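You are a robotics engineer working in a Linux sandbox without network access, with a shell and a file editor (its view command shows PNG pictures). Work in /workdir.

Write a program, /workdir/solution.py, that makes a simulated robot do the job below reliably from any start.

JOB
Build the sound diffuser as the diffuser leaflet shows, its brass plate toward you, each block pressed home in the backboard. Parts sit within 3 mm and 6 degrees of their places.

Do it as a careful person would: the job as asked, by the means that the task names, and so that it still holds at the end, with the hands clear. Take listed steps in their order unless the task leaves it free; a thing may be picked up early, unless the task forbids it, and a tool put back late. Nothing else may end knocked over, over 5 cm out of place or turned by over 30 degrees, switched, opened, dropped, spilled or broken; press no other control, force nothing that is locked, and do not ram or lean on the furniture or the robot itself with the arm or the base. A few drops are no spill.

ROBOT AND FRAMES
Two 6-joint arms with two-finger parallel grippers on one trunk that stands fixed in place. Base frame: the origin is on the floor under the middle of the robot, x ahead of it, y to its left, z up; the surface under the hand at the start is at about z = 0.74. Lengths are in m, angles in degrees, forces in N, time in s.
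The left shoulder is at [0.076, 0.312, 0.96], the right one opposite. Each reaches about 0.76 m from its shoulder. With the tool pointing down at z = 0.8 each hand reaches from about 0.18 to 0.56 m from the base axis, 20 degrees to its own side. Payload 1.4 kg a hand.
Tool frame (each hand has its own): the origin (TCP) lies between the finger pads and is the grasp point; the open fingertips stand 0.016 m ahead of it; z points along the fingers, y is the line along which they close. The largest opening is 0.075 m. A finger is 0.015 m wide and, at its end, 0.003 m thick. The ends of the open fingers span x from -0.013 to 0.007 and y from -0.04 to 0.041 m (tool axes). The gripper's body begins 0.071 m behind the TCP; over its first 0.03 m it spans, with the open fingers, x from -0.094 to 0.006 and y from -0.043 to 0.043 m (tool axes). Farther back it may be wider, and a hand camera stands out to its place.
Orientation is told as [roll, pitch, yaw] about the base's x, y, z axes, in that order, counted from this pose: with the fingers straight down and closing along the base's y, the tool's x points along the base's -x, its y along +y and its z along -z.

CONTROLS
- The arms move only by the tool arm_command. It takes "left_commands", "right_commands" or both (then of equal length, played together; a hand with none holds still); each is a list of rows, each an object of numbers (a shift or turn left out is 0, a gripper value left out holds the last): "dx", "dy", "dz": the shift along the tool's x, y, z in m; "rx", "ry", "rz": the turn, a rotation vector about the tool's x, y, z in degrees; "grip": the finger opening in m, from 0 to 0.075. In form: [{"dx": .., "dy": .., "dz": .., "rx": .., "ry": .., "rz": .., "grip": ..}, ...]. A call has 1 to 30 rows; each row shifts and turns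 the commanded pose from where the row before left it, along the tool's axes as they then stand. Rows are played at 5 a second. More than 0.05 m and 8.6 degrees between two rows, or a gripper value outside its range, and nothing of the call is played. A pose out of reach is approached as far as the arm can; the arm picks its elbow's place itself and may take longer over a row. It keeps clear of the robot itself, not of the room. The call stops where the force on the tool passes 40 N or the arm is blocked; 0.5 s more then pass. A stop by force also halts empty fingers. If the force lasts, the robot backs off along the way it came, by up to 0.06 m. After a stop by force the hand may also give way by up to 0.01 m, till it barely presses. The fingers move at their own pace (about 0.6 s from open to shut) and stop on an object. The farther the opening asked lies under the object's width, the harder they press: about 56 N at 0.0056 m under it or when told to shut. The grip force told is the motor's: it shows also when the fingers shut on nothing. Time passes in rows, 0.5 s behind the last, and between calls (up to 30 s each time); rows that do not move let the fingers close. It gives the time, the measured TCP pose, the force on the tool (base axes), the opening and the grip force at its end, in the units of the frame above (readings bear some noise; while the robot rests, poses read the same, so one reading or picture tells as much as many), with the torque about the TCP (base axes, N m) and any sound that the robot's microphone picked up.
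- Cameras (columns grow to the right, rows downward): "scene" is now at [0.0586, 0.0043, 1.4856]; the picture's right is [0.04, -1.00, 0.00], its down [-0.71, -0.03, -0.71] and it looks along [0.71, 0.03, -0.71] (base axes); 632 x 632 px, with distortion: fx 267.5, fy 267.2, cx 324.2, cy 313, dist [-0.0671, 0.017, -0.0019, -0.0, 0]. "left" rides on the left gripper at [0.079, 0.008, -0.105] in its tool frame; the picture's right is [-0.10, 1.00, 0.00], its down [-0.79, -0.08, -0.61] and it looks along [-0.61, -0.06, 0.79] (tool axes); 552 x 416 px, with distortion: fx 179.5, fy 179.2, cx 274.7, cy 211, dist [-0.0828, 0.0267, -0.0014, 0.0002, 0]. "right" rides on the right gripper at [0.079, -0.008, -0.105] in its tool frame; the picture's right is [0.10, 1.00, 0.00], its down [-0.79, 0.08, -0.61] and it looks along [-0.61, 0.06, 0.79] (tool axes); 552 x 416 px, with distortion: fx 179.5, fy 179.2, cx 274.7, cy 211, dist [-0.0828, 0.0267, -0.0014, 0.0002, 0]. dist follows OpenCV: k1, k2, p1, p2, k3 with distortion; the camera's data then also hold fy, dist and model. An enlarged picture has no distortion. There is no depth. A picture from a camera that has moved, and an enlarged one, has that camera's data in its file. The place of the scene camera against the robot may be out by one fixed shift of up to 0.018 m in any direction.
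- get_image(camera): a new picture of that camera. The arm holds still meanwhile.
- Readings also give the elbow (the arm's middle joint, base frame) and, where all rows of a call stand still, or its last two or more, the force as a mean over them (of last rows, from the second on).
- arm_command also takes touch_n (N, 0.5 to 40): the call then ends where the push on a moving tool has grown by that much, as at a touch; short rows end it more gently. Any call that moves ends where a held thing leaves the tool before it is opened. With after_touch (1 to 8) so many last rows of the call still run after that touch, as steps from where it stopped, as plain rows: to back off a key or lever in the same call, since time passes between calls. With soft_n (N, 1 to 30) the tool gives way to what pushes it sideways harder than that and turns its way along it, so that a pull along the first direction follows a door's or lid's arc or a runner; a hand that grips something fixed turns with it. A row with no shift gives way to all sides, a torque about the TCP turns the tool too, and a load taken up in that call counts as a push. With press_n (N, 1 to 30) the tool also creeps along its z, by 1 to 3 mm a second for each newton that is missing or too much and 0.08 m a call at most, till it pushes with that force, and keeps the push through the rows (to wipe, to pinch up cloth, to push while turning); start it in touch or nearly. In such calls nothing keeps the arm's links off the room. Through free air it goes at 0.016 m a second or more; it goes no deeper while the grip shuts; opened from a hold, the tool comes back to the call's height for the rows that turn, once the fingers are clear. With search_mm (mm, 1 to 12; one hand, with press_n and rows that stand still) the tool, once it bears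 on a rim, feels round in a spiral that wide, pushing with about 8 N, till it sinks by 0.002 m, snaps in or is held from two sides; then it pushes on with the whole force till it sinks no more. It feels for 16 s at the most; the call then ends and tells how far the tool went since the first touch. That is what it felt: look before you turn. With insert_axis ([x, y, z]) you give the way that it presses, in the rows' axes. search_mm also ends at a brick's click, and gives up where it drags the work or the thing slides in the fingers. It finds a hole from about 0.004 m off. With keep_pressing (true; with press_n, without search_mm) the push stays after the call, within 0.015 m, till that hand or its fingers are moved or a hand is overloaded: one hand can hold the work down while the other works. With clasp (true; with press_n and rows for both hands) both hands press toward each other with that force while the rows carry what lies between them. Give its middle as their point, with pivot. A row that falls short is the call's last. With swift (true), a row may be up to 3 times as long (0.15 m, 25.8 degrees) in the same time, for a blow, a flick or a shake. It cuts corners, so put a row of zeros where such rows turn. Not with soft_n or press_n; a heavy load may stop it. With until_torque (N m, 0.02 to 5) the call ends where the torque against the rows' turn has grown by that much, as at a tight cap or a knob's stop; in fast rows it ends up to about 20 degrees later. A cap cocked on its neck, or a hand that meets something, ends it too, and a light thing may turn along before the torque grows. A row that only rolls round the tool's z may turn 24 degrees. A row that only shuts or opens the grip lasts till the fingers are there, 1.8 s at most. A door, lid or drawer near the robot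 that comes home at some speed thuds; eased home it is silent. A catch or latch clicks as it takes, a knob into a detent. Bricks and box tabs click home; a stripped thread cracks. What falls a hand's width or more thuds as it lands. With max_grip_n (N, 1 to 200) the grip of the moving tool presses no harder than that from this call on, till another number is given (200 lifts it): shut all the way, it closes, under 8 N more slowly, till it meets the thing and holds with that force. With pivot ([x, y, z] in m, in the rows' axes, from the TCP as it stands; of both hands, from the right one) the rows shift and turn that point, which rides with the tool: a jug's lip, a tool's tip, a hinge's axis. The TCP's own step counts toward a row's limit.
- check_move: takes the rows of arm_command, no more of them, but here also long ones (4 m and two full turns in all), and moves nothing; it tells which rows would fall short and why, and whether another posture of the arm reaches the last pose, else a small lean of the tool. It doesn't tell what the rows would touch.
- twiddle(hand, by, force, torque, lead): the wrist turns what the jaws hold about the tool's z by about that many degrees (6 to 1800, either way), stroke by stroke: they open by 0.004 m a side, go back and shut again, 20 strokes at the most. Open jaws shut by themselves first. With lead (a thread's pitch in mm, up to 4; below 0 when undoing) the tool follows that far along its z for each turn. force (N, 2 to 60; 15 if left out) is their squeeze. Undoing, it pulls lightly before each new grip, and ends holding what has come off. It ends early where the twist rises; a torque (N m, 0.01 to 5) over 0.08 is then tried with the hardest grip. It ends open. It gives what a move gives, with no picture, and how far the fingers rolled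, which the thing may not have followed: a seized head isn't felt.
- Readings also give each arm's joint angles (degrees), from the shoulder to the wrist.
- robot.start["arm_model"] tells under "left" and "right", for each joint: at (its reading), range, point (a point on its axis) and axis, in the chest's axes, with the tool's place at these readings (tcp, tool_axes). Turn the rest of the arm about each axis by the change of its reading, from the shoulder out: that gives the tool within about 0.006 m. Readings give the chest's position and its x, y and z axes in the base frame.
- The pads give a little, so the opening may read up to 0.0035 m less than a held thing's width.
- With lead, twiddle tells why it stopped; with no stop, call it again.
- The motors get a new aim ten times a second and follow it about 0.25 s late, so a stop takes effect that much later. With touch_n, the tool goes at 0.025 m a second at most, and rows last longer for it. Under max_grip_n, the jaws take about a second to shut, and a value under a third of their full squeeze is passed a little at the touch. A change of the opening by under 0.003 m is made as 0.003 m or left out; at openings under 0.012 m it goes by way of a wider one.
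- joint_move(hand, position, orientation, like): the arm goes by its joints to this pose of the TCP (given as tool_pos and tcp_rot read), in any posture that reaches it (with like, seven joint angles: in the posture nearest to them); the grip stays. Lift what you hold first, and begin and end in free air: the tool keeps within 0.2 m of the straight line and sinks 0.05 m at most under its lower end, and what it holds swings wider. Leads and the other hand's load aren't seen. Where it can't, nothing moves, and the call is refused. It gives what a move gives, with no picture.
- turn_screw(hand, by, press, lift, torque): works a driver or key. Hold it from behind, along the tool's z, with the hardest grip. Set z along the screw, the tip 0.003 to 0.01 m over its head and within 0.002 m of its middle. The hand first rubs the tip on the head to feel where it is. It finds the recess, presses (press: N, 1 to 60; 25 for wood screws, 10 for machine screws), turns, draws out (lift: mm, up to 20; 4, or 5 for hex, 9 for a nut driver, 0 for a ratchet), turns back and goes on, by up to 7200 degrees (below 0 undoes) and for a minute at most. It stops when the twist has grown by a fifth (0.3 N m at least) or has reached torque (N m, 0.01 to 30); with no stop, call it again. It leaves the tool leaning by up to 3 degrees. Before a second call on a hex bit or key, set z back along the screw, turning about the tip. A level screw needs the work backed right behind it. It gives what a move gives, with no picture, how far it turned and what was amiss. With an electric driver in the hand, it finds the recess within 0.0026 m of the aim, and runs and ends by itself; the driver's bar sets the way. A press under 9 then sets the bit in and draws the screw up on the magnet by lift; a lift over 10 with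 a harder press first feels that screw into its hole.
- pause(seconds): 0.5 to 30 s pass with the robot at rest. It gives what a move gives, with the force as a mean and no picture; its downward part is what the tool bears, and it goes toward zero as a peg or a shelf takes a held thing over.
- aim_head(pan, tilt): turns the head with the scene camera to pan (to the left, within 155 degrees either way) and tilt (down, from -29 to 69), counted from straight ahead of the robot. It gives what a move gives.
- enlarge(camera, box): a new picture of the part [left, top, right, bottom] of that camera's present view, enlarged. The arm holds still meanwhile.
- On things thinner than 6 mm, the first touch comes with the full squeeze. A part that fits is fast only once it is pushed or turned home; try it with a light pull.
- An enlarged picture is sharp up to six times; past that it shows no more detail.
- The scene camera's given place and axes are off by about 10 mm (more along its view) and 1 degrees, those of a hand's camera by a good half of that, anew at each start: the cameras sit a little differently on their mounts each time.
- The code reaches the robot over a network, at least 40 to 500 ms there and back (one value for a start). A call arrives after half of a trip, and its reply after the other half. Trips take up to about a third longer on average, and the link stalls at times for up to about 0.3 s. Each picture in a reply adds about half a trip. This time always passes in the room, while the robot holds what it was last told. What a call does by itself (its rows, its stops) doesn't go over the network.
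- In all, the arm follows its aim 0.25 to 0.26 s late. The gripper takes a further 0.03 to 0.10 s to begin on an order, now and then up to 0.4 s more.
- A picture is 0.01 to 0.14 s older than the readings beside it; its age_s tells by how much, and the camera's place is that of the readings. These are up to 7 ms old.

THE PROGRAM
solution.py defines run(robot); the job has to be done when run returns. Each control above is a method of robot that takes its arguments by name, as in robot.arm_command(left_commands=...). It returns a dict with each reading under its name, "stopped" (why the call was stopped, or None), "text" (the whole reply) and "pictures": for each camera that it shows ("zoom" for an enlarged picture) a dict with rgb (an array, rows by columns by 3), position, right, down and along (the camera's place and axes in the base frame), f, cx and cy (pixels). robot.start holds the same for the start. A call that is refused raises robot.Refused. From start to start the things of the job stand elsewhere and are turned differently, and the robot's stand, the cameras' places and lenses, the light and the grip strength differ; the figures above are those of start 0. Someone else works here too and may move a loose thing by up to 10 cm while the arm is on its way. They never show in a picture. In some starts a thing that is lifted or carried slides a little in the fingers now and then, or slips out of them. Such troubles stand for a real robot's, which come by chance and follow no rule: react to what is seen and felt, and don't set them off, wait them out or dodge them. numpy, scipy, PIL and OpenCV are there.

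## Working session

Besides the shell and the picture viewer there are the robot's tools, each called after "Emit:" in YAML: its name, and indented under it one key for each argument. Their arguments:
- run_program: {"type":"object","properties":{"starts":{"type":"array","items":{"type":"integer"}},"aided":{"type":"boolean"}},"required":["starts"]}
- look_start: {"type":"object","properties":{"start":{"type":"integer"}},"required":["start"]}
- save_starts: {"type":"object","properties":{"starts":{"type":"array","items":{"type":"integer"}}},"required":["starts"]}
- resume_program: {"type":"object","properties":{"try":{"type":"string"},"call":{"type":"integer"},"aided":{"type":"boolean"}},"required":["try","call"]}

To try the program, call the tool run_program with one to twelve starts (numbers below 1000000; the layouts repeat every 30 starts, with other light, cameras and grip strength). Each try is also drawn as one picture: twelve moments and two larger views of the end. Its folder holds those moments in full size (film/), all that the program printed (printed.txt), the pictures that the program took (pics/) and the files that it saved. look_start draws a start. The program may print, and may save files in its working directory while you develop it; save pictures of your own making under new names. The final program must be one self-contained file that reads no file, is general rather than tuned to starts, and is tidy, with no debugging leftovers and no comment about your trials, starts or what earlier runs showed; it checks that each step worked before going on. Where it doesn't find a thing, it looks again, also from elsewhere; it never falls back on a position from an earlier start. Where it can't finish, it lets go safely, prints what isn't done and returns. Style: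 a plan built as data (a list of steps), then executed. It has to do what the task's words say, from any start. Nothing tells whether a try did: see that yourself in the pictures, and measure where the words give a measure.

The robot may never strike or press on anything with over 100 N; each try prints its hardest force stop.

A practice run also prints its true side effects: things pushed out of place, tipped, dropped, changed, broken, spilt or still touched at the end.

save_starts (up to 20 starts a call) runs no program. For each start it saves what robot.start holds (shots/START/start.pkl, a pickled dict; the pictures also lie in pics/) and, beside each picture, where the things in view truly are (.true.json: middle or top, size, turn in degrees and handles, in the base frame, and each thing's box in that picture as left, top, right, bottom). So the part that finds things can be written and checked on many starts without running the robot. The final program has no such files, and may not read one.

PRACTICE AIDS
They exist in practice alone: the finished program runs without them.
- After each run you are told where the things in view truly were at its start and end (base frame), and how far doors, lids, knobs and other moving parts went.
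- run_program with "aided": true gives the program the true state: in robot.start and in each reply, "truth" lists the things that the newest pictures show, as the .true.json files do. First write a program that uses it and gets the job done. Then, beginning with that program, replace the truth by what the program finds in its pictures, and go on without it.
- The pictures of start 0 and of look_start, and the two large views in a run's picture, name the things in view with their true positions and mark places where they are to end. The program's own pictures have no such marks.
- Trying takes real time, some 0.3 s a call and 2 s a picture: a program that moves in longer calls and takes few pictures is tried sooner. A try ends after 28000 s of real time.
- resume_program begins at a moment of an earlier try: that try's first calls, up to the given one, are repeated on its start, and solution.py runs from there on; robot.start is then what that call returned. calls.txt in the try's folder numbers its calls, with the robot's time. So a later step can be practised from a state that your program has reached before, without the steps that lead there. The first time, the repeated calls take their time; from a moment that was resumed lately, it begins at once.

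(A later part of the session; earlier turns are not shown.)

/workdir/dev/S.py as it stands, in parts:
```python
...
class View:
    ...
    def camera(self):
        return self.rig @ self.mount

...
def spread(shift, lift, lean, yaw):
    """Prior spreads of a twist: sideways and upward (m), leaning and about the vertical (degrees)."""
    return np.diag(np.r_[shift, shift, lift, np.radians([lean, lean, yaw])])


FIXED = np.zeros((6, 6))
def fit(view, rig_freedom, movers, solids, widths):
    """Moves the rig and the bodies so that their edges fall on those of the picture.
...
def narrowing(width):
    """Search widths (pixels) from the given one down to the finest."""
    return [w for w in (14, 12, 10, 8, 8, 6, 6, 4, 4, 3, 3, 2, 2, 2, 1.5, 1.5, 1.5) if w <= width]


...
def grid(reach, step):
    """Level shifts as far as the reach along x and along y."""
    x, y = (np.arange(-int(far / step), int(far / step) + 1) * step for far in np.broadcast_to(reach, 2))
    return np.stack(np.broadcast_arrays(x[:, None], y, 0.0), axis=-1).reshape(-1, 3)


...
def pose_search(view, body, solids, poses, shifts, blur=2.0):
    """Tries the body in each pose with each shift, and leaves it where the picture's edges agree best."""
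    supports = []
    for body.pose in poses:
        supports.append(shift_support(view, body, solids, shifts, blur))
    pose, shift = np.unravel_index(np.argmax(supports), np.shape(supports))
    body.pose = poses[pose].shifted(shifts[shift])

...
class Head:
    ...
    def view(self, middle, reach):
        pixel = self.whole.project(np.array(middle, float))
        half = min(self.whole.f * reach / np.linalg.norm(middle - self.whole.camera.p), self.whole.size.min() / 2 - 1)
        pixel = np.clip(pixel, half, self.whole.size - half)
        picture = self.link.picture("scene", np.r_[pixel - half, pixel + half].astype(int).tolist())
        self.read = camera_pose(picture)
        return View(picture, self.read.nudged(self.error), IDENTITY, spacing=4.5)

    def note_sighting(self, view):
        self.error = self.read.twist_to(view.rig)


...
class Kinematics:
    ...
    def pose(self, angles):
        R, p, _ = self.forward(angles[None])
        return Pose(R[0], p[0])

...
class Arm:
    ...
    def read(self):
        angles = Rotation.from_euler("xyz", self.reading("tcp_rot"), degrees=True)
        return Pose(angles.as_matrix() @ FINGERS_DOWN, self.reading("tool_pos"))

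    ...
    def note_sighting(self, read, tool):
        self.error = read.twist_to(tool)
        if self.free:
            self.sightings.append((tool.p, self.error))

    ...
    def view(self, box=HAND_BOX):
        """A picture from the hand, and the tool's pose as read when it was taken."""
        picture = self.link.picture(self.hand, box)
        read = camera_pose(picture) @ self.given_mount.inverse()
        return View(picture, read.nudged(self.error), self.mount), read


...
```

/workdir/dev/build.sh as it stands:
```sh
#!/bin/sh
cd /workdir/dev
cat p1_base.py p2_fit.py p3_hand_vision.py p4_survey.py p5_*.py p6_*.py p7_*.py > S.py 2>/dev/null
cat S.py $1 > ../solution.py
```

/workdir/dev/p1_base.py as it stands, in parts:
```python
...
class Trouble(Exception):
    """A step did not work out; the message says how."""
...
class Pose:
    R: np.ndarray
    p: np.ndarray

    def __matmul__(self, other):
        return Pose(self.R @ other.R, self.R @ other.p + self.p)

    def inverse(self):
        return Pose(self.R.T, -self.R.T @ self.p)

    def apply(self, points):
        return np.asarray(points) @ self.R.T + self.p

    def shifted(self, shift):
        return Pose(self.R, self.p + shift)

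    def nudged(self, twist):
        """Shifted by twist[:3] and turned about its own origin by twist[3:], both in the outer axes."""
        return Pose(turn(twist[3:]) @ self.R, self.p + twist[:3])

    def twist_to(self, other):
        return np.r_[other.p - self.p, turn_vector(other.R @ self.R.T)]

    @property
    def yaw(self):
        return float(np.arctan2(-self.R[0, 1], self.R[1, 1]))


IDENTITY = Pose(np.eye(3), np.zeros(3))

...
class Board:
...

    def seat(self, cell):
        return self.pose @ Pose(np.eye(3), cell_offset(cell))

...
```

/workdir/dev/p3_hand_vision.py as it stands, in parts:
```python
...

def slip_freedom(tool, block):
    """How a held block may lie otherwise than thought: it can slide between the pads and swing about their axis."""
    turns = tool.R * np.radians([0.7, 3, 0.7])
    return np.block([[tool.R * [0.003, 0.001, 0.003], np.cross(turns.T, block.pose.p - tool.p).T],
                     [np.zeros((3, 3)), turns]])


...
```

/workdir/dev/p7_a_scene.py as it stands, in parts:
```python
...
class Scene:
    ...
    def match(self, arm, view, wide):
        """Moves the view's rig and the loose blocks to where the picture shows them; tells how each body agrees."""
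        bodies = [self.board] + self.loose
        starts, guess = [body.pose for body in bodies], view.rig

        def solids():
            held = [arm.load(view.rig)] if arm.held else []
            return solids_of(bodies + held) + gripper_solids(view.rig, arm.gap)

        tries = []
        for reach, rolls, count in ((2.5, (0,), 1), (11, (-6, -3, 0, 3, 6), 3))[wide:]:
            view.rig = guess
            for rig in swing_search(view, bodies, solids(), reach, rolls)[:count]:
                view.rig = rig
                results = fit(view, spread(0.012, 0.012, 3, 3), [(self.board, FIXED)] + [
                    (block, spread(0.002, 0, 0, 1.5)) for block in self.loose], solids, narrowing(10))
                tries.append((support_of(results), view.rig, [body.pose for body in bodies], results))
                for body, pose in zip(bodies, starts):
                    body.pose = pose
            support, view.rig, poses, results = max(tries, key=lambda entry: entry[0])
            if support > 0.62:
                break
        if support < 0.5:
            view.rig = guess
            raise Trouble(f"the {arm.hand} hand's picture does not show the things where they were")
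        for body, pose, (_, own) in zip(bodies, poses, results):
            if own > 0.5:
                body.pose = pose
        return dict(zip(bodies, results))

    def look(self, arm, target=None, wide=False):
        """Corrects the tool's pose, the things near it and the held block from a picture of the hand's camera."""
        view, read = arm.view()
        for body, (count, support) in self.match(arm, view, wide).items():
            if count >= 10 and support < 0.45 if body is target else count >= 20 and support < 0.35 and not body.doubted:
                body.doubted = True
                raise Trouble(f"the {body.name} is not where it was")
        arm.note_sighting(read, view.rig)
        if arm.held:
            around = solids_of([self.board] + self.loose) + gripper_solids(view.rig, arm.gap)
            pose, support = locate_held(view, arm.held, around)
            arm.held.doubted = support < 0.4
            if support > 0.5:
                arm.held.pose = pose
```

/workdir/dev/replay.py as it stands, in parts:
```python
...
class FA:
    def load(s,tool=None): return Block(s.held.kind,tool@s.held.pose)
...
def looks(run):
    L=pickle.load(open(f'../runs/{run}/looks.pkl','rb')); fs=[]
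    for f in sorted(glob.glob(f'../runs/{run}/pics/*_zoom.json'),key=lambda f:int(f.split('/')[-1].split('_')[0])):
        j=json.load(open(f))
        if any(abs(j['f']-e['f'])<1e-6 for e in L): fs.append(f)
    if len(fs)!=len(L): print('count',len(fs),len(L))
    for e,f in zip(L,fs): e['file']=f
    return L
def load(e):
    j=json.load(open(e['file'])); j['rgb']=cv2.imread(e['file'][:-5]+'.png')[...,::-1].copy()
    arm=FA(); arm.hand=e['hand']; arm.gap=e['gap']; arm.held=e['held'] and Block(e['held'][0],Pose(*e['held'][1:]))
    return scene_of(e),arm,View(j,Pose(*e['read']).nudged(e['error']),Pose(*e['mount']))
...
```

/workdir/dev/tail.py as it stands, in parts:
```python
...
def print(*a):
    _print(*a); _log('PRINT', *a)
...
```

```bash
cd /workdir; cat dev/tail.py dev/show.sh dev/replay.py dev/a5.py dev/e11.py; ls dev runs
```

```text
import pickle, time, traceback
_L = open('log.txt', 'w'); _P = []; _N = [0]; _T = [0.0]; _TRUTH = [None]
def _log(*a):
    _L.write(f'[{_N[0]:4d} {_T[0]:6.1f}] ' + ' '.join(str(np.round(x, 1)) if isinstance(x, np.ndarray) else str(x) for x in a) + '\n'); _L.flush()
_HOME = np.array([(.45,.22),(.61,-.29),(.53,-.215),(.51,.295),(.45,-.215),(.45,.145),(.53,.22),(.53,.145),(.51,-.365),(.45,-.29),(.61,.145),(.61,.22),(.61,-.215),(.53,-.29)])
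_SEEN = []; _B = [np.array([.52, -.035])]
def _odd(truth):
    j = _JOB[0]
    for t in truth:
        c = np.array(t.get('centre', [9, 9, 9]))
        if 'backboard' in t['name'] and np.linalg.norm(c[:2] - _B[0]) > .003:
            _B[0] = c[:2]; _log('ODD', t['name'], t['centre'], t['yaw'])
        if 'block' not in t['name']: continue
        if np.linalg.norm(_HOME - c[:2], axis=1).min() < .002 and t['tilt'] < 3: continue
        if any(a.held and np.linalg.norm(a.read.p - c) < .075 and t['name'].startswith(a.held.kind) for a in j.arms): continue
        if abs(c[0] - _B[0][0]) < .06 and abs(c[1] - _B[0][1]) < .1 and t['tilt'] < 3 and t['foot_top_z'][0] < .763: continue
        if any(np.linalg.norm(c - s) < .002 for s in _SEEN): continue
        _SEEN.append(c); _log('ODD', t['name'], t['centre'], 'yaw', t['yaw'], 'tilt', t['tilt'])
class _Rec:
    def __init__(s, r): s._r = r; s.start = r.start; s.Refused = r.Refused
    def __getattr__(s, name):
        def call(**kw):
            out = getattr(s._r, name)(**kw); _N[0] += 1; _T[0] = out.get('time_s', _T[0])
            if out.get('truth') and name == 'enlarge': _TRUTH[0] = out['truth']; _odd(out['truth'])
            heard = [l for l in out['text'].split('\n') if 'heard' in l]
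            if heard or out.get('stopped'): _log('   !!', name, heard, (out.get('stopped') or '').replace(' (left hand)', '').replace(' (right hand)', '')[:60])
            return out
        return call
def _wrap(cls, name, before=None, after=None):
    f = getattr(cls, name)
    def g(*a, **k):
        if before: before(*a, **k)
        t = time.process_time()
        r = f(*a, **k)
        if after: after(r, time.process_time() - t, *a, **k)
        return r
    setattr(cls, name, g)
_JOB = [None]
def _held(arm):
    if not arm.held: return ''
    j = _JOB[0].scene; b = arm.load(); loc = j.board.pose.inverse() @ b.pose
    off = min((loc.p - cell_offset(c) for c in j.design), key=lambda v: np.linalg.norm(v[:2]))
    return f'held off {np.round(off*1e3,1)} rot {np.round(np.degrees(turn_vector(loc.R)),1)} tcp-in-block {np.round(arm.held.pose.inverse().p*1e3,1)}'
_wrap(Arm, 'move', after=lambda r, dt, arm, *p, **k: _log('  move', arm.hand, len(p), 'to', p[-1].p * 1e3, 'miss', (arm.tool.p - p[-1].p) * 1e3, 'F', arm.reading('force'), 'gap', arm.gap, _held(arm)))
_wrap(Arm, 'push', after=lambda r, dt, arm, p, *f, **k: _log('  push', len(f), np.array(f[-1]), 'F', arm.reading('force'), 'T', arm.reading('ft_torque') * 10, _held(arm)))
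_wrap(Arm, 'set_grip', after=lambda r, dt, arm, g: _log('  grip', g, arm.gap, arm.reading('finger_force'), 'F', arm.reading('force')))
_M = []
def _before_move(arm, *p, **k): arm._b = arm.angles
def _after_move(r, dt, arm, *p, **k):
    _M.append(dict(n=_N[0], hand=arm.hand, before=arm._b, after=arm.angles, aimed=arm.kinematics.inverse([arm.aim], arm.angles)[0][0], held=arm.held and arm.held.kind, count=len(p), miss=arm.tool.p - p[-1].p, **k))
_wrap(Arm, 'move', _before_move, _after_move)
_R = [None]
_wrap(Scene, 'match', after=lambda r, dt, *a: _R.__setitem__(0, r))
_lh = locate_held
def locate_held(view, held, solids):
    pose, sup = _lh(view, held, solids); d = held.pose.twist_to(pose)
    if sup < .7 or np.linalg.norm(pose.inverse().p - held.pose.inverse().p) > .004 or np.linalg.norm(d[3:]) > .07: _log('    LOAD', round(sup, 2), 'tib change', (pose.inverse().p - held.pose.inverse().p) * 1e3, np.degrees(d[3:]))
    return pose, sup
def _after_look(r, dt, scene, arm, *a, **k):
    r = _R[0]
    _log('  look', arm.hand, f'{dt:.1f}s sup {support_of(list(r.values())):.2f} n {sum(c for c,_ in r.values())} err', arm.error[:3] * 1e3, np.degrees(arm.error[3:]), 'low', [(b.name, c, round(s, 2)) for b, (c, s) in r.items() if c > 5 and s < .55], _held(arm))
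_wrap(Scene, 'look', after=_after_look)
_wrap(Job, 'choose', after=lambda r, dt, job, *a: _log('choose', a, f'{dt:.1f}s', *((r[0].hand, r[1].pose.p * 1e3, 'yaw', round(np.degrees(r[1].pose.yaw)), 'tilt', round(np.degrees(np.arccos(-r[2].R[2, 2]))), 'depth', round((r[1].height - r[2].p[2]) * 1e3)) if r else ('none',))))
_wrap(Scene, 'survey', after=lambda r, dt, s: _log('survey', f'{dt:.1f}s', 'board', s.board.pose.p * 1e3, round(np.degrees(s.board.pose.yaw), 1), [(b.kind[0], *np.round(b.pose.p[:2] * 1e3).astype(int).tolist(), round(np.degrees(b.pose.yaw))) if b.pose.R[2, 2] > .999 else (b.kind[0], 'FALLEN', np.round(b.middle * 1e3).astype(int).tolist(), np.round(b.pose.R[:, 2], 2).tolist()) for b in s.loose]))
for _n in ('pick', 'lower', 'press', 'regroup', 'calibrate', 'set_down', 'drag', 'set_right'):
    if hasattr(Job, _n): _wrap(Job, _n, before=lambda job, *a, _n=_n: _log(_n))
def _state():
    j = _JOB[0].scene
    return dict(n=_N[0], board=(j.board.pose.R, j.board.pose.p), tray=(j.tray.pose.R, j.tray.pose.p), seated=dict(j.board.seated), design=j.design, reference=j.reference, leaflet=j.leaflet.pose.p,
                loose=[(b.kind, b.pose.R, b.pose.p) for b in j.loose], truth=_TRUTH[0], head_error=j.head.error)
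_view = Arm.view
def _view2(arm, box=HAND_BOX):
    view, read = _view(arm, box)
    if box is not HAND_BOX: return view, read
    _P.append(dict(_state(), hand=arm.hand, f=view.f, centre=view.centre, read=(read.R, read.p), error=arm.error, mount=(arm.mount.R, arm.mount.p), gap=arm.gap,
                   held=arm.held and (arm.held.kind, arm.held.pose.R, arm.held.pose.p)))
    return view, read
Arm.view = _view2
_wrap(Job, '__init__', after=lambda r, dt, job, robot: _JOB.__setitem__(0, job))
_print = print
def print(*a):
    _print(*a); _log('PRINT', *a)
_MAIN = [run]
def run(robot):
    try:
        _MAIN[0](_Rec(robot))
    except Exception:
        _log(traceback.format_exc()); raise
    finally:
        pickle.dump(_P, open('looks.pkl', 'wb')); pickle.dump(_M, open('moves.pkl', 'wb'))
#!/bin/sh
# show.sh run from to
awk -v a=$2 -v b=$3 '{n=substr($0,2,4)+0} n>=a && n<=b' /workdir/runs/$1/log.txt | grep -v "    load" | sed 's/tcp-in-block/tib/; s/held //; s/gap 0.0 //; s/low \[\] //; s/(left hand).*//; s/(right hand).*//; s/  */ /g; s/\[ /[/g' | cut -c1-${4:-190}
from S import *
import S,json,sys,glob,pickle,time
from viz import overlay,save
np.set_printoptions(precision=2,suppress=True,linewidth=200)
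class FA:
    def load(s,tool=None): return Block(s.held.kind,tool@s.held.pose)
def scene_of(e):
    sc=Scene.__new__(Scene); sc.design=e['design']; sc.board=Board(Pose(*e['board']),e['design']); sc.board.seated=dict(e['seated']); sc.tray=Tray(Pose(*e['tray']))
    sc.loose=[Block(k,Pose(R,p)) for k,R,p in e['loose']]; sc.leaflet=Box(upright(*e['leaflet'],0),np.array([0,-.1,-.02]),np.array([.1,.3,.25])); sc.arms=[]; sc.reference=e['reference']; return sc
def looks(run):
    L=pickle.load(open(f'../runs/{run}/looks.pkl','rb')); fs=[]
    for f in sorted(glob.glob(f'../runs/{run}/pics/*_zoom.json'),key=lambda f:int(f.split('/')[-1].split('_')[0])):
        j=json.load(open(f))
        if any(abs(j['f']-e['f'])<1e-6 for e in L): fs.append(f)
    if len(fs)!=len(L): print('count',len(fs),len(L))
    for e,f in zip(L,fs): e['file']=f
    return L
def load(e):
    j=json.load(open(e['file'])); j['rgb']=cv2.imread(e['file'][:-5]+'.png')[...,::-1].copy()
    arm=FA(); arm.hand=e['hand']; arm.gap=e['gap']; arm.held=e['held'] and Block(e['held'][0],Pose(*e['held'][1:]))
    return scene_of(e),arm,View(j,Pose(*e['read']).nudged(e['error']),Pose(*e['mount']))
if __name__=='__main__':
    ims=[]
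    for a in sys.argv[1:]:
        run,n=a.split(':'); e=next(e for e in looks(run) if e['n']==int(n))
        for wide in (False,True):
            sc,arm,v=load(e)
            try: r=sc.match(arm,v,wide); print(a,wide,round(support_of(list(r.values())),2),[(b.name,c,round(s,2)) for b,(c,s) in r.items() if c>5],Pose(*e['read']).twist_to(v.rig)*[1e3,1e3,1e3,57,57,57])
            except Trouble as t: print(t)
            if not wide: ims.append(overlay(S,v,[sc.board]+sc.loose,solids_of([sc.board]+sc.loose)+gripper_solids(v.rig,arm.gap),1))
    save('../pics/m.png',ims,2)
import pickle,numpy as np,S,re,sys
np.set_printoptions(precision=1,suppress=True,linewidth=200)
for s in sys.argv[1:]:
    M=pickle.load(open(f'../runs/020_start{s}/moves.pkl','rb')); st=pickle.load(open(f'../shots/{s}/start.pkl','rb'))
    stops=[int(l[1:5]) for l in open(f'../runs/020_start{s}/log.txt') if '!!' in l and 'stopped' in l]
    print('start',s,'stops',stops)
    cuts=[0]+stops+[9999]
    for h in ('left','right'):
        K=S.Kinematics(st['arm_model'][h],np.array(st['chest position']))
        for a,b in zip(cuts,cuts[1:]):
            R=[]
            for m in M:
                if m['hand']==h and a<m['n']<=b and m.get('free',True) and m['count']==1:
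                    mv=m['after']-m['before']; ok=np.abs(mv)>np.radians(.1)
                    r=m['after']+np.where(mv>0,S.LAG[0],-S.LAG[1])-m['aimed']; R.append(np.where(ok,r,np.nan)); q=m['after']
            if len(R)>2:
                r=np.nan_to_num(np.nanmedian(R,axis=0)); J=K.forward(q[None])[2][0]
                print('  ',h,a,b,len(R),'true aim - my aim',np.degrees(r),'cart',(J@r)[:3]*1e3,np.degrees((J@r)[3:]))


import pickle, time, traceback
_L = open('log.txt', 'w'); _P = []; _N = [0]; _T = [0.0]; _TRUTH = [None]
def _log(*a):
    _L.write(f'[{_N[0]:4d} {_T[0]:6.1f}] ' + ' '.join(str(np.round(x, 1)) if isinstance(x, np.ndarray) else str(x) for x in a) + '\n'); _L.flush()
_HOME = np.array([(.45,.22),(.61,-.29),(.53,-.215),(.51,.295),(.45,-.215),(.45,.145),(.53,.22),(.53,.145),(.51,-.365),(.45,-.29),(.61,.145),(.61,.22),(.61,-.215),(.53,-.29)])
_SEEN = []; _B = [np.array([.52, -.035])]
def _odd(truth):
    j = _JOB[0]
    for t in truth:
        c = np.array(t.get('centre', [9, 9, 9]))
        if 'backboard' in t['name'] and np.linalg.norm(c[:2] - _B[0]) > .003:
            _B[0] = c[:2]; _log('ODD', t['name'], t['centre'], t['yaw'])
        if 'block' not in t['name']: continue
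        if np.linalg.norm(_HOME - c[:2], axis=1).min() < .002 and t['tilt'] < 3: continue
        if any(a.held and np.linalg.norm(a.read.p - c) < .075 and t['name'].startswith(a.held.kind) for a in j.arms): continue
        if abs(c[0] - _B[0][0]) < .06 and abs(c[1] - _B[0][1]) < .1 and t['tilt'] < 3 and t['foot_top_z'][0] < .763: continue
        if any(np.linalg.norm(c - s) < .002 for s in _SEEN): continue
        _SEEN.append(c); _log('ODD', t['name'], t['centre'], 'yaw', t['yaw'], 'tilt', t['tilt'])
class _Rec:
    def __init__(s, r): s._r = r; s.start = r.start; s.Refused = r.Refused
    def __getattr__(s, name):
        def call(**kw):
            out = getattr(s._r, name)(**kw); _N[0] += 1; _T[0] = out.get('time_s', _T[0])
            if out.get('truth') and name == 'enlarge': _TRUTH[0] = out['truth']; _odd(out['truth'])
            heard = [l for l in out['text'].split('\n') if 'heard' in l]
            if heard or out.get('stopped'): _log('   !!', name, heard, out.get('stopped'))
            return out
        return call
def _wrap(cls, name, before=None, after=None):
    f = getattr(cls, name)
    def g(*a, **k):
        if before: before(*a, **k)
        t = time.process_time()
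        r = f(*a, **k)
        if after: after(r, time.process_time() - t, *a, **k)
        return r
    setattr(cls, name, g)
_JOB = [None]
def _held(arm):
    if not arm.held: return ''
    j = _JOB[0].scene; b = arm.load(); loc = j.board.pose.inverse() @ b.pose
    off = min((loc.p - cell_offset(c) for c in j.design), key=lambda v: np.linalg.norm(v[:2]))
    return f'held off {np.round(off*1e3,1)} rot {np.round(np.degrees(turn_vector(loc.R)),1)} tcp-in-block {np.round(arm.held.pose.inverse().p*1e3,1)}'
_wrap(Arm, 'move', after=lambda r, dt, arm, *p, **k: _log('  move', arm.hand, len(p), 'to', p[-1].p * 1e3, 'miss', (arm.tool.p - p[-1].p) * 1e3, 'F', arm.force, 'gap', arm.gap, _held(arm)))
_wrap(Arm, 'push', after=lambda r, dt, arm, p, *f, **k: _log('  push', len(f), np.array(f[-1]), 'F', arm.force, 'T', np.array(arm.reply[arm.hand + '_ft_torque']) * 10, _held(arm)))
_wrap(Arm, 'set_grip', after=lambda r, dt, arm, g: _log('  grip', g, arm.gap, arm.reply[arm.hand + '_finger_force'], 'F', arm.force))
_M = []
def _before_move(arm, *p, **k): arm._b = arm.angles
def _after_move(r, dt, arm, *p, **k):
    _M.append(dict(n=_N[0], hand=arm.hand, before=arm._b, after=arm.angles, aimed=arm.kinematics.inverse([arm.aim], arm.angles)[0][0], held=arm.held and arm.held.kind, count=len(p), miss=arm.tool.p - p[-1].p, lag=arm.lag.copy(), **k))
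_wrap(Arm, 'move', _before_move, _after_move)
_R = [None]
_wrap(Scene, 'match', after=lambda r, dt, *a: _R.__setitem__(0, r))
_lh = locate_held
def locate_held(view, held, solids):
    pose, sup = _lh(view, held, solids); d = held.pose.twist_to(pose)
    if sup < .7 or np.linalg.norm(pose.inverse().p - held.pose.inverse().p) > .004 or np.linalg.norm(d[3:]) > .07: _log('    LOAD', round(sup, 2), 'tib change', (pose.inverse().p - held.pose.inverse().p) * 1e3, np.degrees(d[3:]))
    return pose, sup
def _after_look(r, dt, scene, arm, *a, **k):
    r = _R[0]
    _log('  look', arm.hand, f'{dt:.1f}s sup {support_of(list(r.values())):.2f} n {sum(c for c,_ in r.values())} err', arm.error[:3] * 1e3, np.degrees(arm.error[3:]), 'low', [(b.name, c, round(s, 2)) for b, (c, s) in r.items() if c > 5 and s < .55], _held(arm))
_wrap(Scene, 'look', after=_after_look)
_wrap(Job, 'choose', after=lambda r, dt, job, *a: _log('choose', a, f'{dt:.1f}s', *((r[0].hand, r[1].pose.p * 1e3, 'yaw', round(np.degrees(r[1].pose.yaw)), 'tilt', round(np.degrees(np.arccos(-r[2].R[2, 2]))), 'depth', round((r[1].height - r[2].p[2]) * 1e3)) if r else ('none',))))
_wrap(Scene, 'survey', after=lambda r, dt, s: _log('survey', f'{dt:.1f}s', 'board', s.board.pose.p * 1e3, round(np.degrees(s.board.pose.yaw), 1), [(b.kind[0], *np.round(b.pose.p[:2] * 1e3).astype(int).tolist(), round(np.degrees(b.pose.yaw))) if b.pose.R[2, 2] > .999 else (b.kind[0], 'FALLEN', np.round(b.middle * 1e3).astype(int).tolist(), np.round(b.pose.R[:, 2], 2).tolist()) for b in s.loose]))
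for _n in ('pick', 'lower', 'press', 'regroup', 'calibrate', 'set_down', 'drag', 'set_right'):
    if hasattr(Job, _n): _wrap(Job, _n, before=lambda job, *a, _n=_n: _log(_n))
def _state():
    j = _JOB[0].scene
    return dict(n=_N[0], board=(j.board.pose.R, j.board.pose.p), tray=(j.tray.pose.R, j.tray.pose.p), seated=dict(j.board.seated), design=j.design, reference=j.reference, leaflet=j.leaflet.pose.p,
                loose=[(b.kind, b.pose.R, b.pose.p) for b in j.loose], truth=_TRUTH[0], head_error=j.head.error)
_view = Arm.view
def _view2(arm):
    view, read = _view(arm)
    _P.append(dict(_state(), hand=arm.hand, f=view.f, centre=view.centre, read=(read.R, read.p), error=arm.error, mount=(arm.mount.R, arm.mount.p), gap=arm.gap,
                   held=arm.held and (arm.held.kind, arm.held.pose.R, arm.held.pose.p)))
    return view, read
Arm.view = _view2
_wrap(Job, '__init__', after=lambda r, dt, job, robot: _JOB.__setitem__(0, job))
_print = print
def print(*a):
    _print(*a); _log('PRINT', *a)
_MAIN = [run]
def run(robot):
    try:
        _MAIN[0](_Rec(robot))
    except Exception:
        _log(traceback.format_exc()); raise
    finally:
        pickle.dump(_P, open('looks.pkl', 'wb')); pickle.dump(_M, open('moves.pkl', 'wb'))

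_MODE = [([0.2533, 0.4756, 0.9669], 0), ([0.2548, 0.4764, 1.0127], 3), ([0.2518, 0.4744, 0.9676], 6), ([0.2829, 0.1762, 0.9961], 9)]
_normal = _MAIN[0]
def _drops(robot):
    K = next((K for p, K in _MODE if np.linalg.norm(np.array(p) - robot.start['left_tool_pos']) < .002), None)
    if K is None: return _normal(robot)
    rng = np.random.default_rng(K); job = Job(robot); scene = job.scene; out = []; extra = []
    job.work_through(preparation(job)); job.work_through(assembly(job)[:K])
    obstacles = scene.obstacles; scene.obstacles = lambda without=None: obstacles(without) + extra
    def shot(view, **k): return dict(rgb=view.rgb.astype(np.uint8), f=view.f, centre=view.centre, rig=(view.rig.R, view.rig.p), mount=(view.mount.R, view.mount.p), **k)
    drops = 0
    for n in range(16):
        cells = [c for c, k in scene.design.items() if c not in scene.board.seated and any(b.kind == k for b in scene.loose)]
        if not cells or drops >= 8: break
        cell = cells[rng.integers(len(cells))]; kind = scene.design[cell]
        for b in scene.loose + [scene.board]: b.doubted = True
        try:
            choice = job.choose(kind, cell)
            if not choice: continue
            arm = choice[0]; job.pick(*choice)
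            goal = (scene.board.seat(cell) @ arm.held.pose.inverse()).shifted((job.gates(cell)[0][0] + .02) * Z)
            way = route(arm.tool, goal, np.vstack([gripper_points(SIDE, arm.side), block_points(arm.held)]), Relief(scene.obstacles(), CLEAR))
            arm.move(way[0], step=.025, rests=0)
            fine = [a.nudged(a.twist_to(b) * t) for a, b in zip(way, way[1:]) for t in np.arange(1, 5) / 4]
            k = int(rng.uniform(0.05, 1) * (len(fine) - 1))
            arm.move(*fine[max(k, 0) % 2:k + 1:2], step=.025, rests=0); arm.held = None
            arm.move(fine[min(k + 1, len(fine) - 1)].shifted(.004 * Z), step=.015, grip=.06); drops += 1
            arm.move(arm.tool.shifted(.04 * Z))
        except Trouble as t:
            print('drop trouble', t)
        try:
            for a in job.arms: a.held = None; a.set_grip(.06)
            job.clear_view()
            heads = [shot(scene.head.view(WORK_MIDDLE, .62))]; truth = _TRUTH[0]
            T = [t for t in truth if 'block' in t['name']]
            W = np.array([.52, -.035]) - scene.board.pose.p[:2]
            scene.loose = [b for b in scene.loose if any(t['name'] == b.name and t['tilt'] < 2 and np.linalg.norm(b.pose.p[:2] + W - t['centre'][:2]) < .008 for t in T)]
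            mine = [b.pose.p[:2] + W for b in scene.loose + scene.board.blocks()]
            odd = [t for t in T if t['tilt'] > 2 or not mine or np.linalg.norm(np.array(mine) - t['centre'][:2], axis=1).min() > .008]
            extra[:] = [Box(upright(*(t['centre'][:2] - W), 0, 0), np.array([-r, -r, .74]), np.array([r, r, t['foot_top_z'][1]])) for t in odd for r in [.025 if t['tilt'] < 3 else max(t['size']) / 2 + .008]]
            heads += [shot(scene.head.view(scene.tray.pose.p + s * .24 * Y, .32)) for s in (1, -1)]
            rec = dict(_state(), truth=truth, odd=odd, heads=heads, hands=[]); out.append(rec)
            if n % 2:
                arm = job.arms[rng.integers(2)]; s = arm.side; x, y = scene.board.pose.p[:2]
                for pose in (leaning([x - .02, y + .27 * s, .96], 15, -.96 * s), leaning([.42, .28 * s, .96], 5, 0)):
                    job.travel(arm, pose); view, read = arm.view(); guess = view.rig
                    try: scene.match(arm, view, False)
                    except Trouble: pass
                    rec['hands'].append(shot(view, hand=arm.hand, gap=arm.gap, guess=(guess.R, guess.p)))
                job.park(arm)
        except Trouble as t:
            print('view trouble', t)
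        pickle.dump(out, open('drops.pkl', 'wb'))
_MAIN[0] = _drops
dev:
S.py
a1.py
a2.py
a3.py
a4.py
a5.py
build.sh
data.py
e1.py
e10.py
e11.py
e2.py
e3.py
e4.py
e5.py
e6.py
e7.py
e8.py
e9.py
explib.py
explib2.py
kin.py
mont.py
old
p1_base.py
p2_fit.py
p3_hand_vision.py
p4_survey.py
p5_arm.py
p6_plan.py
p7_a_scene.py
p7_b_job.py
r1.py
r2.py
r3.py
replay.py
res.pkl
show.sh
t1.py
t10.py
t11.py
t12.py
t13.py
t2.py
t3.py
t4.py
t5.py
t6.py
t7.py
t8.py
t9.py
tail.py
viz.py

runs:
002_start1
004_start0
005_start0
006_start3
007_start0
007_start3
008_start0
008_start22
008_start3
008_start5
009_start0
010_start0
010_start3
010_start5
011_start1
012_start1
013_start0
013_start3
014_start3
015_start0
015_start1
015_start4
015_start6
015_start7
015_start8
016_start0
016_start1
016_start10
016_start11
016_start12
016_start2
016_start4
016_start5
016_start6
016_start7
016_start8
016_start9
017_start1
018_start0
018_start2
018_start4
018_start5
018_start7
018_start9
019_start0
019_start4
019_start9
020_start0
020_start13
020_start14
020_start15
020_start16
020_start17
020_start18
020_start19
020_start4
020_start5
020_start7
020_start9
```

```bash
cd /workdir/dev; python3 - <<'E'
s=open('p7_a_scene.py').read()
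old=s[s.index("        view, read = arm.view()\n        for body, (count, support) in self.match"):s.index("        arm.note_sighting(read, view.rig)")]
new='''        view, read = arm.view()
        for wide in (False, True)[wide:]:
            astray = [body for body, (count, support) in self.match(arm, view, wide).items()
                      if (count >= 10 and support < 0.45 if body is target else count >= 20 and support < 0.35
                          and not body.doubted and np.linalg.norm(body.middle - view.camera.p) > 0.12)]
            if not astray:
                break
        else:
            astray[0].doubted = True
            raise Trouble(f"the {astray[0].name} is not where it was")
'''
s=s.replace(old,new); open('p7_a_scene.py','w').write(s)
s=open('p1_base.py').read()
s=s.replace('''    def seat(self, cell):
''','''    @property
    def middle(self):
        return self.pose.p

    def seat(self, cell):
'''); open('p1_base.py','w').write(s)
E
./build.sh tail.py; python3 - <<'E'
import sys; sys.path.insert(0,'.')
from replay import *
for run,n in (('020_start4',21),('020_start18',41)):
    e=next(e for e in looks(run) if e['n']==n); sc,arm,v=load(e)
    r=sc.match(arm,v,False)
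    print([(b.name,c,round(s,2),round(np.linalg.norm(b.middle-v.camera.p),3)) for b,(c,s) in r.items() if c>5])
E
```

```text
[('backboard', 57, 0.93, np.float64(0.246)), ('short block', 10, 0.97, np.float64(0.154)), ('short block', 39, 0.95, np.float64(0.195)), ('extra tall block', 43, 0.36, np.float64(0.134)), ('extra tall block', 84, 0.87, np.float64(0.18))]
[('backboard', 75, 0.86, np.float64(0.259)), ('short block', 6, 0.98, np.float64(0.168)), ('short block', 38, 0.95, np.float64(0.206)), ('extra tall block', 35, 0.27, np.float64(0.141)), ('extra tall block', 83, 0.86, np.float64(0.187))]
```

```bash
cd /workdir/dev; python3 - <<'E'
s=open('p7_a_scene.py').read()
s=s.replace('''count >= 20 and support < 0.35
                          and not body.doubted and np.linalg.norm(body.middle - view.camera.p) > 0.12)]''','''count >= 20 and support < 0.35
                          and not body.doubted)]''')
old=s[s.index("        for body, pose, (_, own) in zip(bodies, poses, results):"):s.index("    def look(")]
new='''        results = dict(zip(bodies, results))
        for body, pose in zip(bodies, poses):
            if results[body][1] > 0.55:
                body.pose = pose
            elif results[body][0] >= 10 and body is not self.board:
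                results[body] = max(results[body], look_nearby(view, body, solids), key=lambda result: result[1])
        return results

'''
s=s.replace(old,new); open('p7_a_scene.py','w').write(s)
s=open('p3_hand_vision.py').read()
s=s.replace('''def slip_freedom(''','''def look_nearby(view, block, solids):
    """Moves the block to where the picture shows it, if that is close by; gives the count of points and their support."""
    start = block.pose
    pose_search(view, block, solids(), [start.nudged(np.radians([0, 0, 0, 0, 0, yaw])) for yaw in range(-12, 13, 4)],
                grid(0.0091, 0.0015))
    (count, support), = fit(view, FIXED, [(block, spread(0.002, 0, 0, 3))], solids, narrowing(4))
    if count < 10 or support < 0.55:
        block.pose, support = start, 0.0
    return count, support


def slip_freedom('''); open('p3_hand_vision.py','w').write(s)
s=open('p1_base.py').read()
s=s.replace('''    @property
    def middle(self):
        return self.pose.p

''',''); open('p1_base.py','w').write(s)
E
./build.sh tail.py; python3 - <<'E'
import sys; sys.path.insert(0,'.')
from replay import *
for run,n in (('020_start4',21),('020_start18',41)):
    e=next(e for e in looks(run) if e['n']==n); sc,arm,v=load(e); b0=[b.pose for b in sc.loose]
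    r=sc.match(arm,v,False)
    print([(b.name,c,round(s,2)) for b,(c,s) in r.items() if c>5]); print([(p.twist_to(b.pose)*[1e3,1e3,1e3,57,57,57])[[0,1,5]] for p,b in zip(b0,sc.loose) if r[b][0]>5])
E
```

```text
[('backboard', 57, 0.93), ('short block', 10, 0.97), ('short block', 39, 0.95), ('extra tall block', 45, 0.79), ('extra tall block', 84, 0.87)]
[array([ 1.22, -0.07, -0.94]), array([ 0.88, -0.47, -2.85]), array([ 4.06,  2.38, -1.48]), array([ 1.49, -0.53, -0.28])]
[('backboard', 75, 0.86), ('short block', 6, 0.98), ('short block', 38, 0.95), ('extra tall block', 40, 0.77), ('extra tall block', 83, 0.86)]
[array([1.47, 0.3 , 0.12]), array([ 0.88, -0.98, -0.51]), array([ 7.17,  0.92, -1.96]), array([ 3.01, -1.04, -0.93])]
```

Emit:
run_program:
  starts: [7,9,17,14]
  aided: true

```text
start 7: the program ran to its end; ended at 627 s after 400 calls; force stops 0; side effects: none; picture: runs/021_start7/film.png
truly, at the start (base frame, m): short block middle [0.45, 0.22, 0.768], turned -93.0 degrees; tall block middle [0.61, -0.29, 0.793], turned -93.0 degrees; medium block middle [0.53, -0.215, 0.781], turned -91.0 degrees; tall block middle [0.51, 0.295, 0.793], turned -90.0 degrees; short block middle [0.45, -0.215, 0.768], turned -89.0 degrees; medium block middle [0.45, 0.145, 0.781], turned -83.0 degrees; extra tall block middle [0.53, 0.22, 0.806], turned -86.0 degrees; short block middle [0.53, 0.145, 0.768], turned -88.0 degrees; extra tall block middle [0.51, -0.365, 0.806], turned -83.0 degrees; tall block middle [0.45, -0.29, 0.793], turned -94.0 degrees; short block middle [0.61, 0.145, 0.768], turned -95.0 degrees; extra tall block middle [0.61, 0.22, 0.806], turned -88.0 degrees; medium block middle [0.61, -0.215, 0.781], turned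 -96.0 degrees; tall block middle [0.53, -0.29, 0.793], turned -97.0 degrees; reel deck zero button middle [0.258, 0.625, 0.894], slid to -0.0 (shut 0.0, open 0.002); reel deck stop button middle [0.216, 0.625, 0.894], slid to -0.0 (shut 0.0, open 0.002)
truly, at the end (base frame, m): short block middle [0.475, 0.05, 0.779], turned -90.0 degrees; tall block middle [0.475, -0.076, 0.804], turned -91.0 degrees; medium block middle [0.475, -0.034, 0.791], turned -91.0 degrees; tall block middle [0.559, 0.049, 0.804], turned -90.0 degrees; short block middle [0.475, -0.118, 0.779], turned -90.0 degrees; medium block middle [0.517, 0.049, 0.791], turned -90.0 degrees; extra tall block middle [0.517, 0.007, 0.816], turned -89.0 degrees; short block middle [0.517, -0.077, 0.779], turned -90.0 degrees; extra tall block middle [0.517, -0.119, 0.816], turned -90.0 degrees; tall block middle [0.559, -0.119, 0.804], turned -90.0 degrees; short block middle [0.559, 0.007, 0.779], turned -90.0 degrees; extra tall block middle [0.559, -0.035, 0.816], turned -90.0 degrees; medium block middle [0.559, -0.077, 0.791], turned -90.0 degrees; tall block middle [0.475, 0.008, 0.804], turned -91.0 degrees; reel deck zero button middle [0.258, 0.625, 0.894], slid to -0.0 (shut 0.0, open 0.002); reel deck stop button middle [0.216, 0.625, 0.894], slid to -0.0 (shut 0.0, open 0.002)
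truly, parts that move: reel deck zero button slides from 0 (shut) to 2 (open) mm: -0 at the start, -0 to -0 on the way, -0 at the end; reel deck stop button slides from 0 (shut) to 2 (open) mm: -0 at the start, -0 to -0 on the way, -0 at the end
The diffuser is built.

start 9: the program ran to its end; ended at 710 s after 421 calls; force stops 0; side effects: none; picture: runs/021_start9/film.png
truly, at the start (base frame, m): short block middle [0.45, 0.22, 0.768], turned -93.0 degrees; tall block middle [0.61, -0.29, 0.793], turned -93.0 degrees; medium block middle [0.53, -0.215, 0.781], turned -91.0 degrees; tall block middle [0.51, 0.295, 0.793], turned -90.0 degrees; short block middle [0.45, -0.215, 0.768], turned -89.0 degrees; medium block middle [0.45, 0.145, 0.781], turned -83.0 degrees; extra tall block middle [0.53, 0.22, 0.806], turned -86.0 degrees; short block middle [0.53, 0.145, 0.768], turned -88.0 degrees; extra tall block middle [0.51, -0.365, 0.806], turned -83.0 degrees; tall block middle [0.45, -0.29, 0.793], turned -94.0 degrees; short block middle [0.61, 0.145, 0.768], turned -95.0 degrees; extra tall block middle [0.61, 0.22, 0.806], turned -88.0 degrees; medium block middle [0.61, -0.215, 0.781], turned -96.0 degrees; tall block middle [0.53, -0.29, 0.793], turned -97.0 degrees; reel deck zero button middle [0.258, 0.625, 0.894], slid to -0.0 (shut 0.0, open 0.002); reel deck stop button middle [0.216, 0.625, 0.894], slid to -0.0 (shut 0.0, open 0.002)
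truly, at the end (base frame, m): short block middle [0.476, 0.049, 0.779], turned -90.0 degrees; tall block middle [0.476, 0.007, 0.804], turned -90.0 degrees; medium block middle [0.476, -0.035, 0.791], turned -90.0 degrees; tall block middle [0.56, 0.049, 0.804], turned -90.0 degrees; short block middle [0.476, -0.119, 0.779], turned -90.0 degrees; medium block middle [0.518, 0.049, 0.791], turned -90.0 degrees; extra tall block middle [0.518, 0.007, 0.816], turned -89.0 degrees; short block middle [0.518, -0.077, 0.779], turned -90.0 degrees; extra tall block middle [0.518, -0.119, 0.816], turned -90.0 degrees; tall block middle [0.56, -0.119, 0.804], turned -90.0 degrees; short block middle [0.56, 0.007, 0.779], turned -90.0 degrees; extra tall block middle [0.56, -0.035, 0.816], turned -89.0 degrees; medium block middle [0.56, -0.077, 0.791], turned -90.0 degrees; tall block middle [0.476, -0.077, 0.804], turned -90.0 degrees; reel deck zero button middle [0.258, 0.625, 0.894], slid to -0.0 (shut 0.0, open 0.002); reel deck stop button middle [0.216, 0.625, 0.894], slid to -0.0 (shut 0.0, open 0.002)
truly, parts that move: reel deck zero button slides from 0 (shut) to 2 (open) mm: -0 at the start, -0 to -0 on the way, -0 at the end; reel deck stop button slides from 0 (shut) to 2 (open) mm: -0 at the start, -0 to -0 on the way, -0 at the end
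The diffuser is built.

start 17: the program ran to its end; ended at 606 s after 350 calls; force stops 0; side effects: none; picture: runs/021_start17/film.png
truly, at the start (base frame, m): short block middle [0.45, 0.22, 0.768], turned -93.0 degrees; tall block middle [0.61, -0.29, 0.793], turned -93.0 degrees; medium block middle [0.53, -0.215, 0.781], turned -91.0 degrees; tall block middle [0.51, 0.295, 0.793], turned -90.0 degrees; short block middle [0.45, -0.215, 0.768], turned -89.0 degrees; medium block middle [0.45, 0.145, 0.781], turned -83.0 degrees; extra tall block middle [0.53, 0.22, 0.806], turned -86.0 degrees; short block middle [0.53, 0.145, 0.768], turned -88.0 degrees; extra tall block middle [0.51, -0.365, 0.806], turned -83.0 degrees; tall block middle [0.45, -0.29, 0.793], turned -94.0 degrees; short block middle [0.61, 0.145, 0.768], turned -95.0 degrees; extra tall block middle [0.61, 0.22, 0.806], turned -88.0 degrees; medium block middle [0.61, -0.215, 0.781], turned -96.0 degrees; tall block middle [0.53, -0.29, 0.793], turned -97.0 degrees; reel deck zero button middle [0.258, 0.625, 0.894], slid to -0.0 (shut 0.0, open 0.002); reel deck stop button middle [0.216, 0.625, 0.894], slid to -0.0 (shut 0.0, open 0.002)
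truly, at the end (base frame, m): short block middle [0.478, 0.049, 0.779], turned -89.0 degrees; tall block middle [0.562, -0.119, 0.804], turned -90.0 degrees; medium block middle [0.478, -0.035, 0.791], turned -90.0 degrees; tall block middle [0.562, 0.049, 0.804], turned -90.0 degrees; short block middle [0.478, -0.119, 0.779], turned -90.0 degrees; medium block middle [0.52, 0.049, 0.791], turned -90.0 degrees; extra tall block middle [0.52, 0.007, 0.816], turned -89.0 degrees; short block middle [0.52, -0.077, 0.779], turned -89.0 degrees; extra tall block middle [0.52, -0.119, 0.816], turned -91.0 degrees; tall block middle [0.478, -0.077, 0.804], turned -90.0 degrees; short block middle [0.562, 0.007, 0.779], turned -90.0 degrees; extra tall block middle [0.562, -0.035, 0.816], turned -90.0 degrees; medium block middle [0.562, -0.077, 0.791], turned -90.0 degrees; tall block middle [0.478, 0.007, 0.804], turned -90.0 degrees; reel deck zero button middle [0.258, 0.625, 0.894], slid to -0.0 (shut 0.0, open 0.002); reel deck stop button middle [0.216, 0.625, 0.894], slid to -0.0 (shut 0.0, open 0.002)
truly, parts that move: reel deck zero button slides from 0 (shut) to 2 (open) mm: -0 at the start, -0 to -0 on the way, -0 at the end; reel deck stop button slides from 0 (shut) to 2 (open) mm: -0 at the start, -0 to -0 on the way, -0 at the end
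The diffuser is built.

start 14: the program ran to its end; ended at 589 s after 405 calls; force stops 0; side effects: none; picture: runs/021_start14/film.png
truly, at the start (base frame, m): short block middle [0.45, 0.22, 0.768], turned -93.0 degrees; tall block middle [0.61, -0.29, 0.793], turned -93.0 degrees; medium block middle [0.53, -0.215, 0.781], turned -91.0 degrees; tall block middle [0.51, 0.295, 0.793], turned -90.0 degrees; short block middle [0.45, -0.215, 0.768], turned -89.0 degrees; medium block middle [0.45, 0.145, 0.781], turned -83.0 degrees; extra tall block middle [0.53, 0.22, 0.806], turned -86.0 degrees; short block middle [0.53, 0.145, 0.768], turned -88.0 degrees; extra tall block middle [0.51, -0.365, 0.806], turned -83.0 degrees; tall block middle [0.45, -0.29, 0.793], turned -94.0 degrees; short block middle [0.61, 0.145, 0.768], turned -95.0 degrees; extra tall block middle [0.61, 0.22, 0.806], turned -88.0 degrees; medium block middle [0.61, -0.215, 0.781], turned -96.0 degrees; tall block middle [0.53, -0.29, 0.793], turned -97.0 degrees; reel deck zero button middle [0.258, 0.625, 0.894], slid to -0.0 (shut 0.0, open 0.002); reel deck stop button middle [0.216, 0.625, 0.894], slid to -0.0 (shut 0.0, open 0.002)
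truly, at the end (base frame, m): short block middle [0.476, 0.049, 0.779], turned -90.0 degrees; tall block middle [0.477, -0.077, 0.804], turned -90.0 degrees; medium block middle [0.477, -0.035, 0.791], turned -90.0 degrees; tall block middle [0.56, 0.049, 0.804], turned -90.0 degrees; short block middle [0.477, -0.119, 0.779], turned -90.0 degrees; medium block middle [0.518, 0.049, 0.791], turned -90.0 degrees; extra tall block middle [0.561, -0.035, 0.816], turned -89.0 degrees; short block middle [0.519, -0.077, 0.779], turned -88.0 degrees; extra tall block middle [0.519, -0.119, 0.816], turned -90.0 degrees; tall block middle [0.476, 0.007, 0.804], turned -90.0 degrees; short block middle [0.56, 0.007, 0.779], turned -89.0 degrees; extra tall block middle [0.518, 0.007, 0.816], turned -89.0 degrees; medium block middle [0.561, -0.077, 0.791], turned -90.0 degrees; tall block middle [0.561, -0.119, 0.804], turned -90.0 degrees; reel deck zero button middle [0.258, 0.625, 0.894], slid to -0.0 (shut 0.0, open 0.002); reel deck stop button middle [0.216, 0.625, 0.894], slid to -0.0 (shut 0.0, open 0.002)
truly, parts that move: reel deck zero button slides from 0 (shut) to 2 (open) mm: -0 at the start, -0 to -0 on the way, -0 at the end; reel deck stop button slides from 0 (shut) to 2 (open) mm: -0 at the start, -0 to -0 on the way, -0 at the end
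Seat the medium block of row 2, column 1: the medium block is not where it was
The diffuser is built.
```

```bash
cd /workdir; mkdir -p dev/v021 && cp dev/p*.py dev/v021/; for s in 7 9 14 17; do echo == $s; grep -c "stopped" runs/021_start$s/log.txt; grep -E "stopped|PRINT|LOAD|ODD" runs/021_start$s/log.txt | cut -c1-170 | head -12; grep -c "  push 4" runs/021_start$s/log.txt;  grep -c "  push 6" runs/021_start$s/log.txt; done
cd dev; python3 - <<'E'
import pickle,numpy as np
np.set_printoptions(precision=2,suppress=True)
for s in (7,9,14,17):
    M=pickle.load(open(f'../runs/021_start{s}/moves.pkl','rb'))
    for held in (None,'short','medium','tall','extra tall'):
        m=np.array([x['miss'] for x in M if x['held']==held and x.get('free',True) and x.get('rests',1) and x['count']==1])*1e3
        print(s,held,len(m),m.mean(0),m.std(0))
E
```

```text
== 7
0
[  55   91.2] ODD diffuser backboard [0.517, -0.035, 0.761] -90.0
[ 400  627.4] PRINT The diffuser is built.
14
7
== 9
0
[ 421  710.2] PRINT The diffuser is built.
14
12
== 14
0
[ 130  193.5] ODD medium block [0.45, 0.198, 0.781] yaw -83.0 tilt 0
[ 130  193.5] PRINT Seat the medium block of row 2, column 1: the medium block is not where it was
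[ 303  443.6]     LOAD 0.8 tib change [-2.5 -0.1  1.4] [ 0.1  4.9 -0.2]
[ 305  445.8]     LOAD 0.9 tib change [ 2.2  0.1 -1.4] [-0.1 -4.7  0.2]
[ 405  589.4] PRINT The diffuser is built.
14
9
== 17
0
[ 350  605.5] PRINT The diffuser is built.
14
8
7 None 30 [-1.73 -0.21 -1.2 ] [1.7  1.55 2.18]
7 short 11 [-0.64  0.34  0.02] [1.12 1.12 1.95]
7 medium 21 [ 0.02 -0.34  0.78] [1.19 0.96 2.03]
7 tall 16 [-0.36  0.1   0.26] [1.16 0.82 2.87]
7 extra tall 14 [-0.48  0.3   1.23] [1.31 1.12 2.59]
9 None 30 [-1.33 -0.11 -0.86] [1.09 0.77 1.69]
9 short 11 [-0.05  0.27 -0.33] [1.58 0.96 2.77]
9 medium 6 [-0.28  0.18 -0.79] [0.86 1.08 2.02]
9 tall 16 [-0.63 -0.32 -0.47] [1.1  1.2  1.96]
9 extra tall 38 [ 0.11 -0.47  0.43] [0.76 1.32 2.48]
14 None 31 [-1.66 -0.18 -0.86] [1.39 1.08 2.44]
14 short 11 [-0.26 -0.28  0.6 ] [1.37 1.12 2.5 ]
14 medium 12 [ 0.57 -0.55  1.72] [1.68 0.68 2.86]
14 tall 12 [-0.64 -0.51 -0.38] [1.24 0.78 1.68]
14 extra tall 26 [ 0.46 -0.13  0.05] [1.33 0.93 2.84]
17 None 30 [-1.35 -0.07 -1.18] [1.24 1.14 1.66]
17 short 5 [-0.57  0.56  0.38] [0.77 0.71 1.53]
17 medium 8 [-0.4   0.16 -0.1 ] [0.97 1.22 1.41]
17 tall 12 [0.47 0.14 1.23] [1.13 0.81 0.98]
17 extra tall 13 [-0.56 -0.24  0.28] [1.   1.11 3.45]
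```

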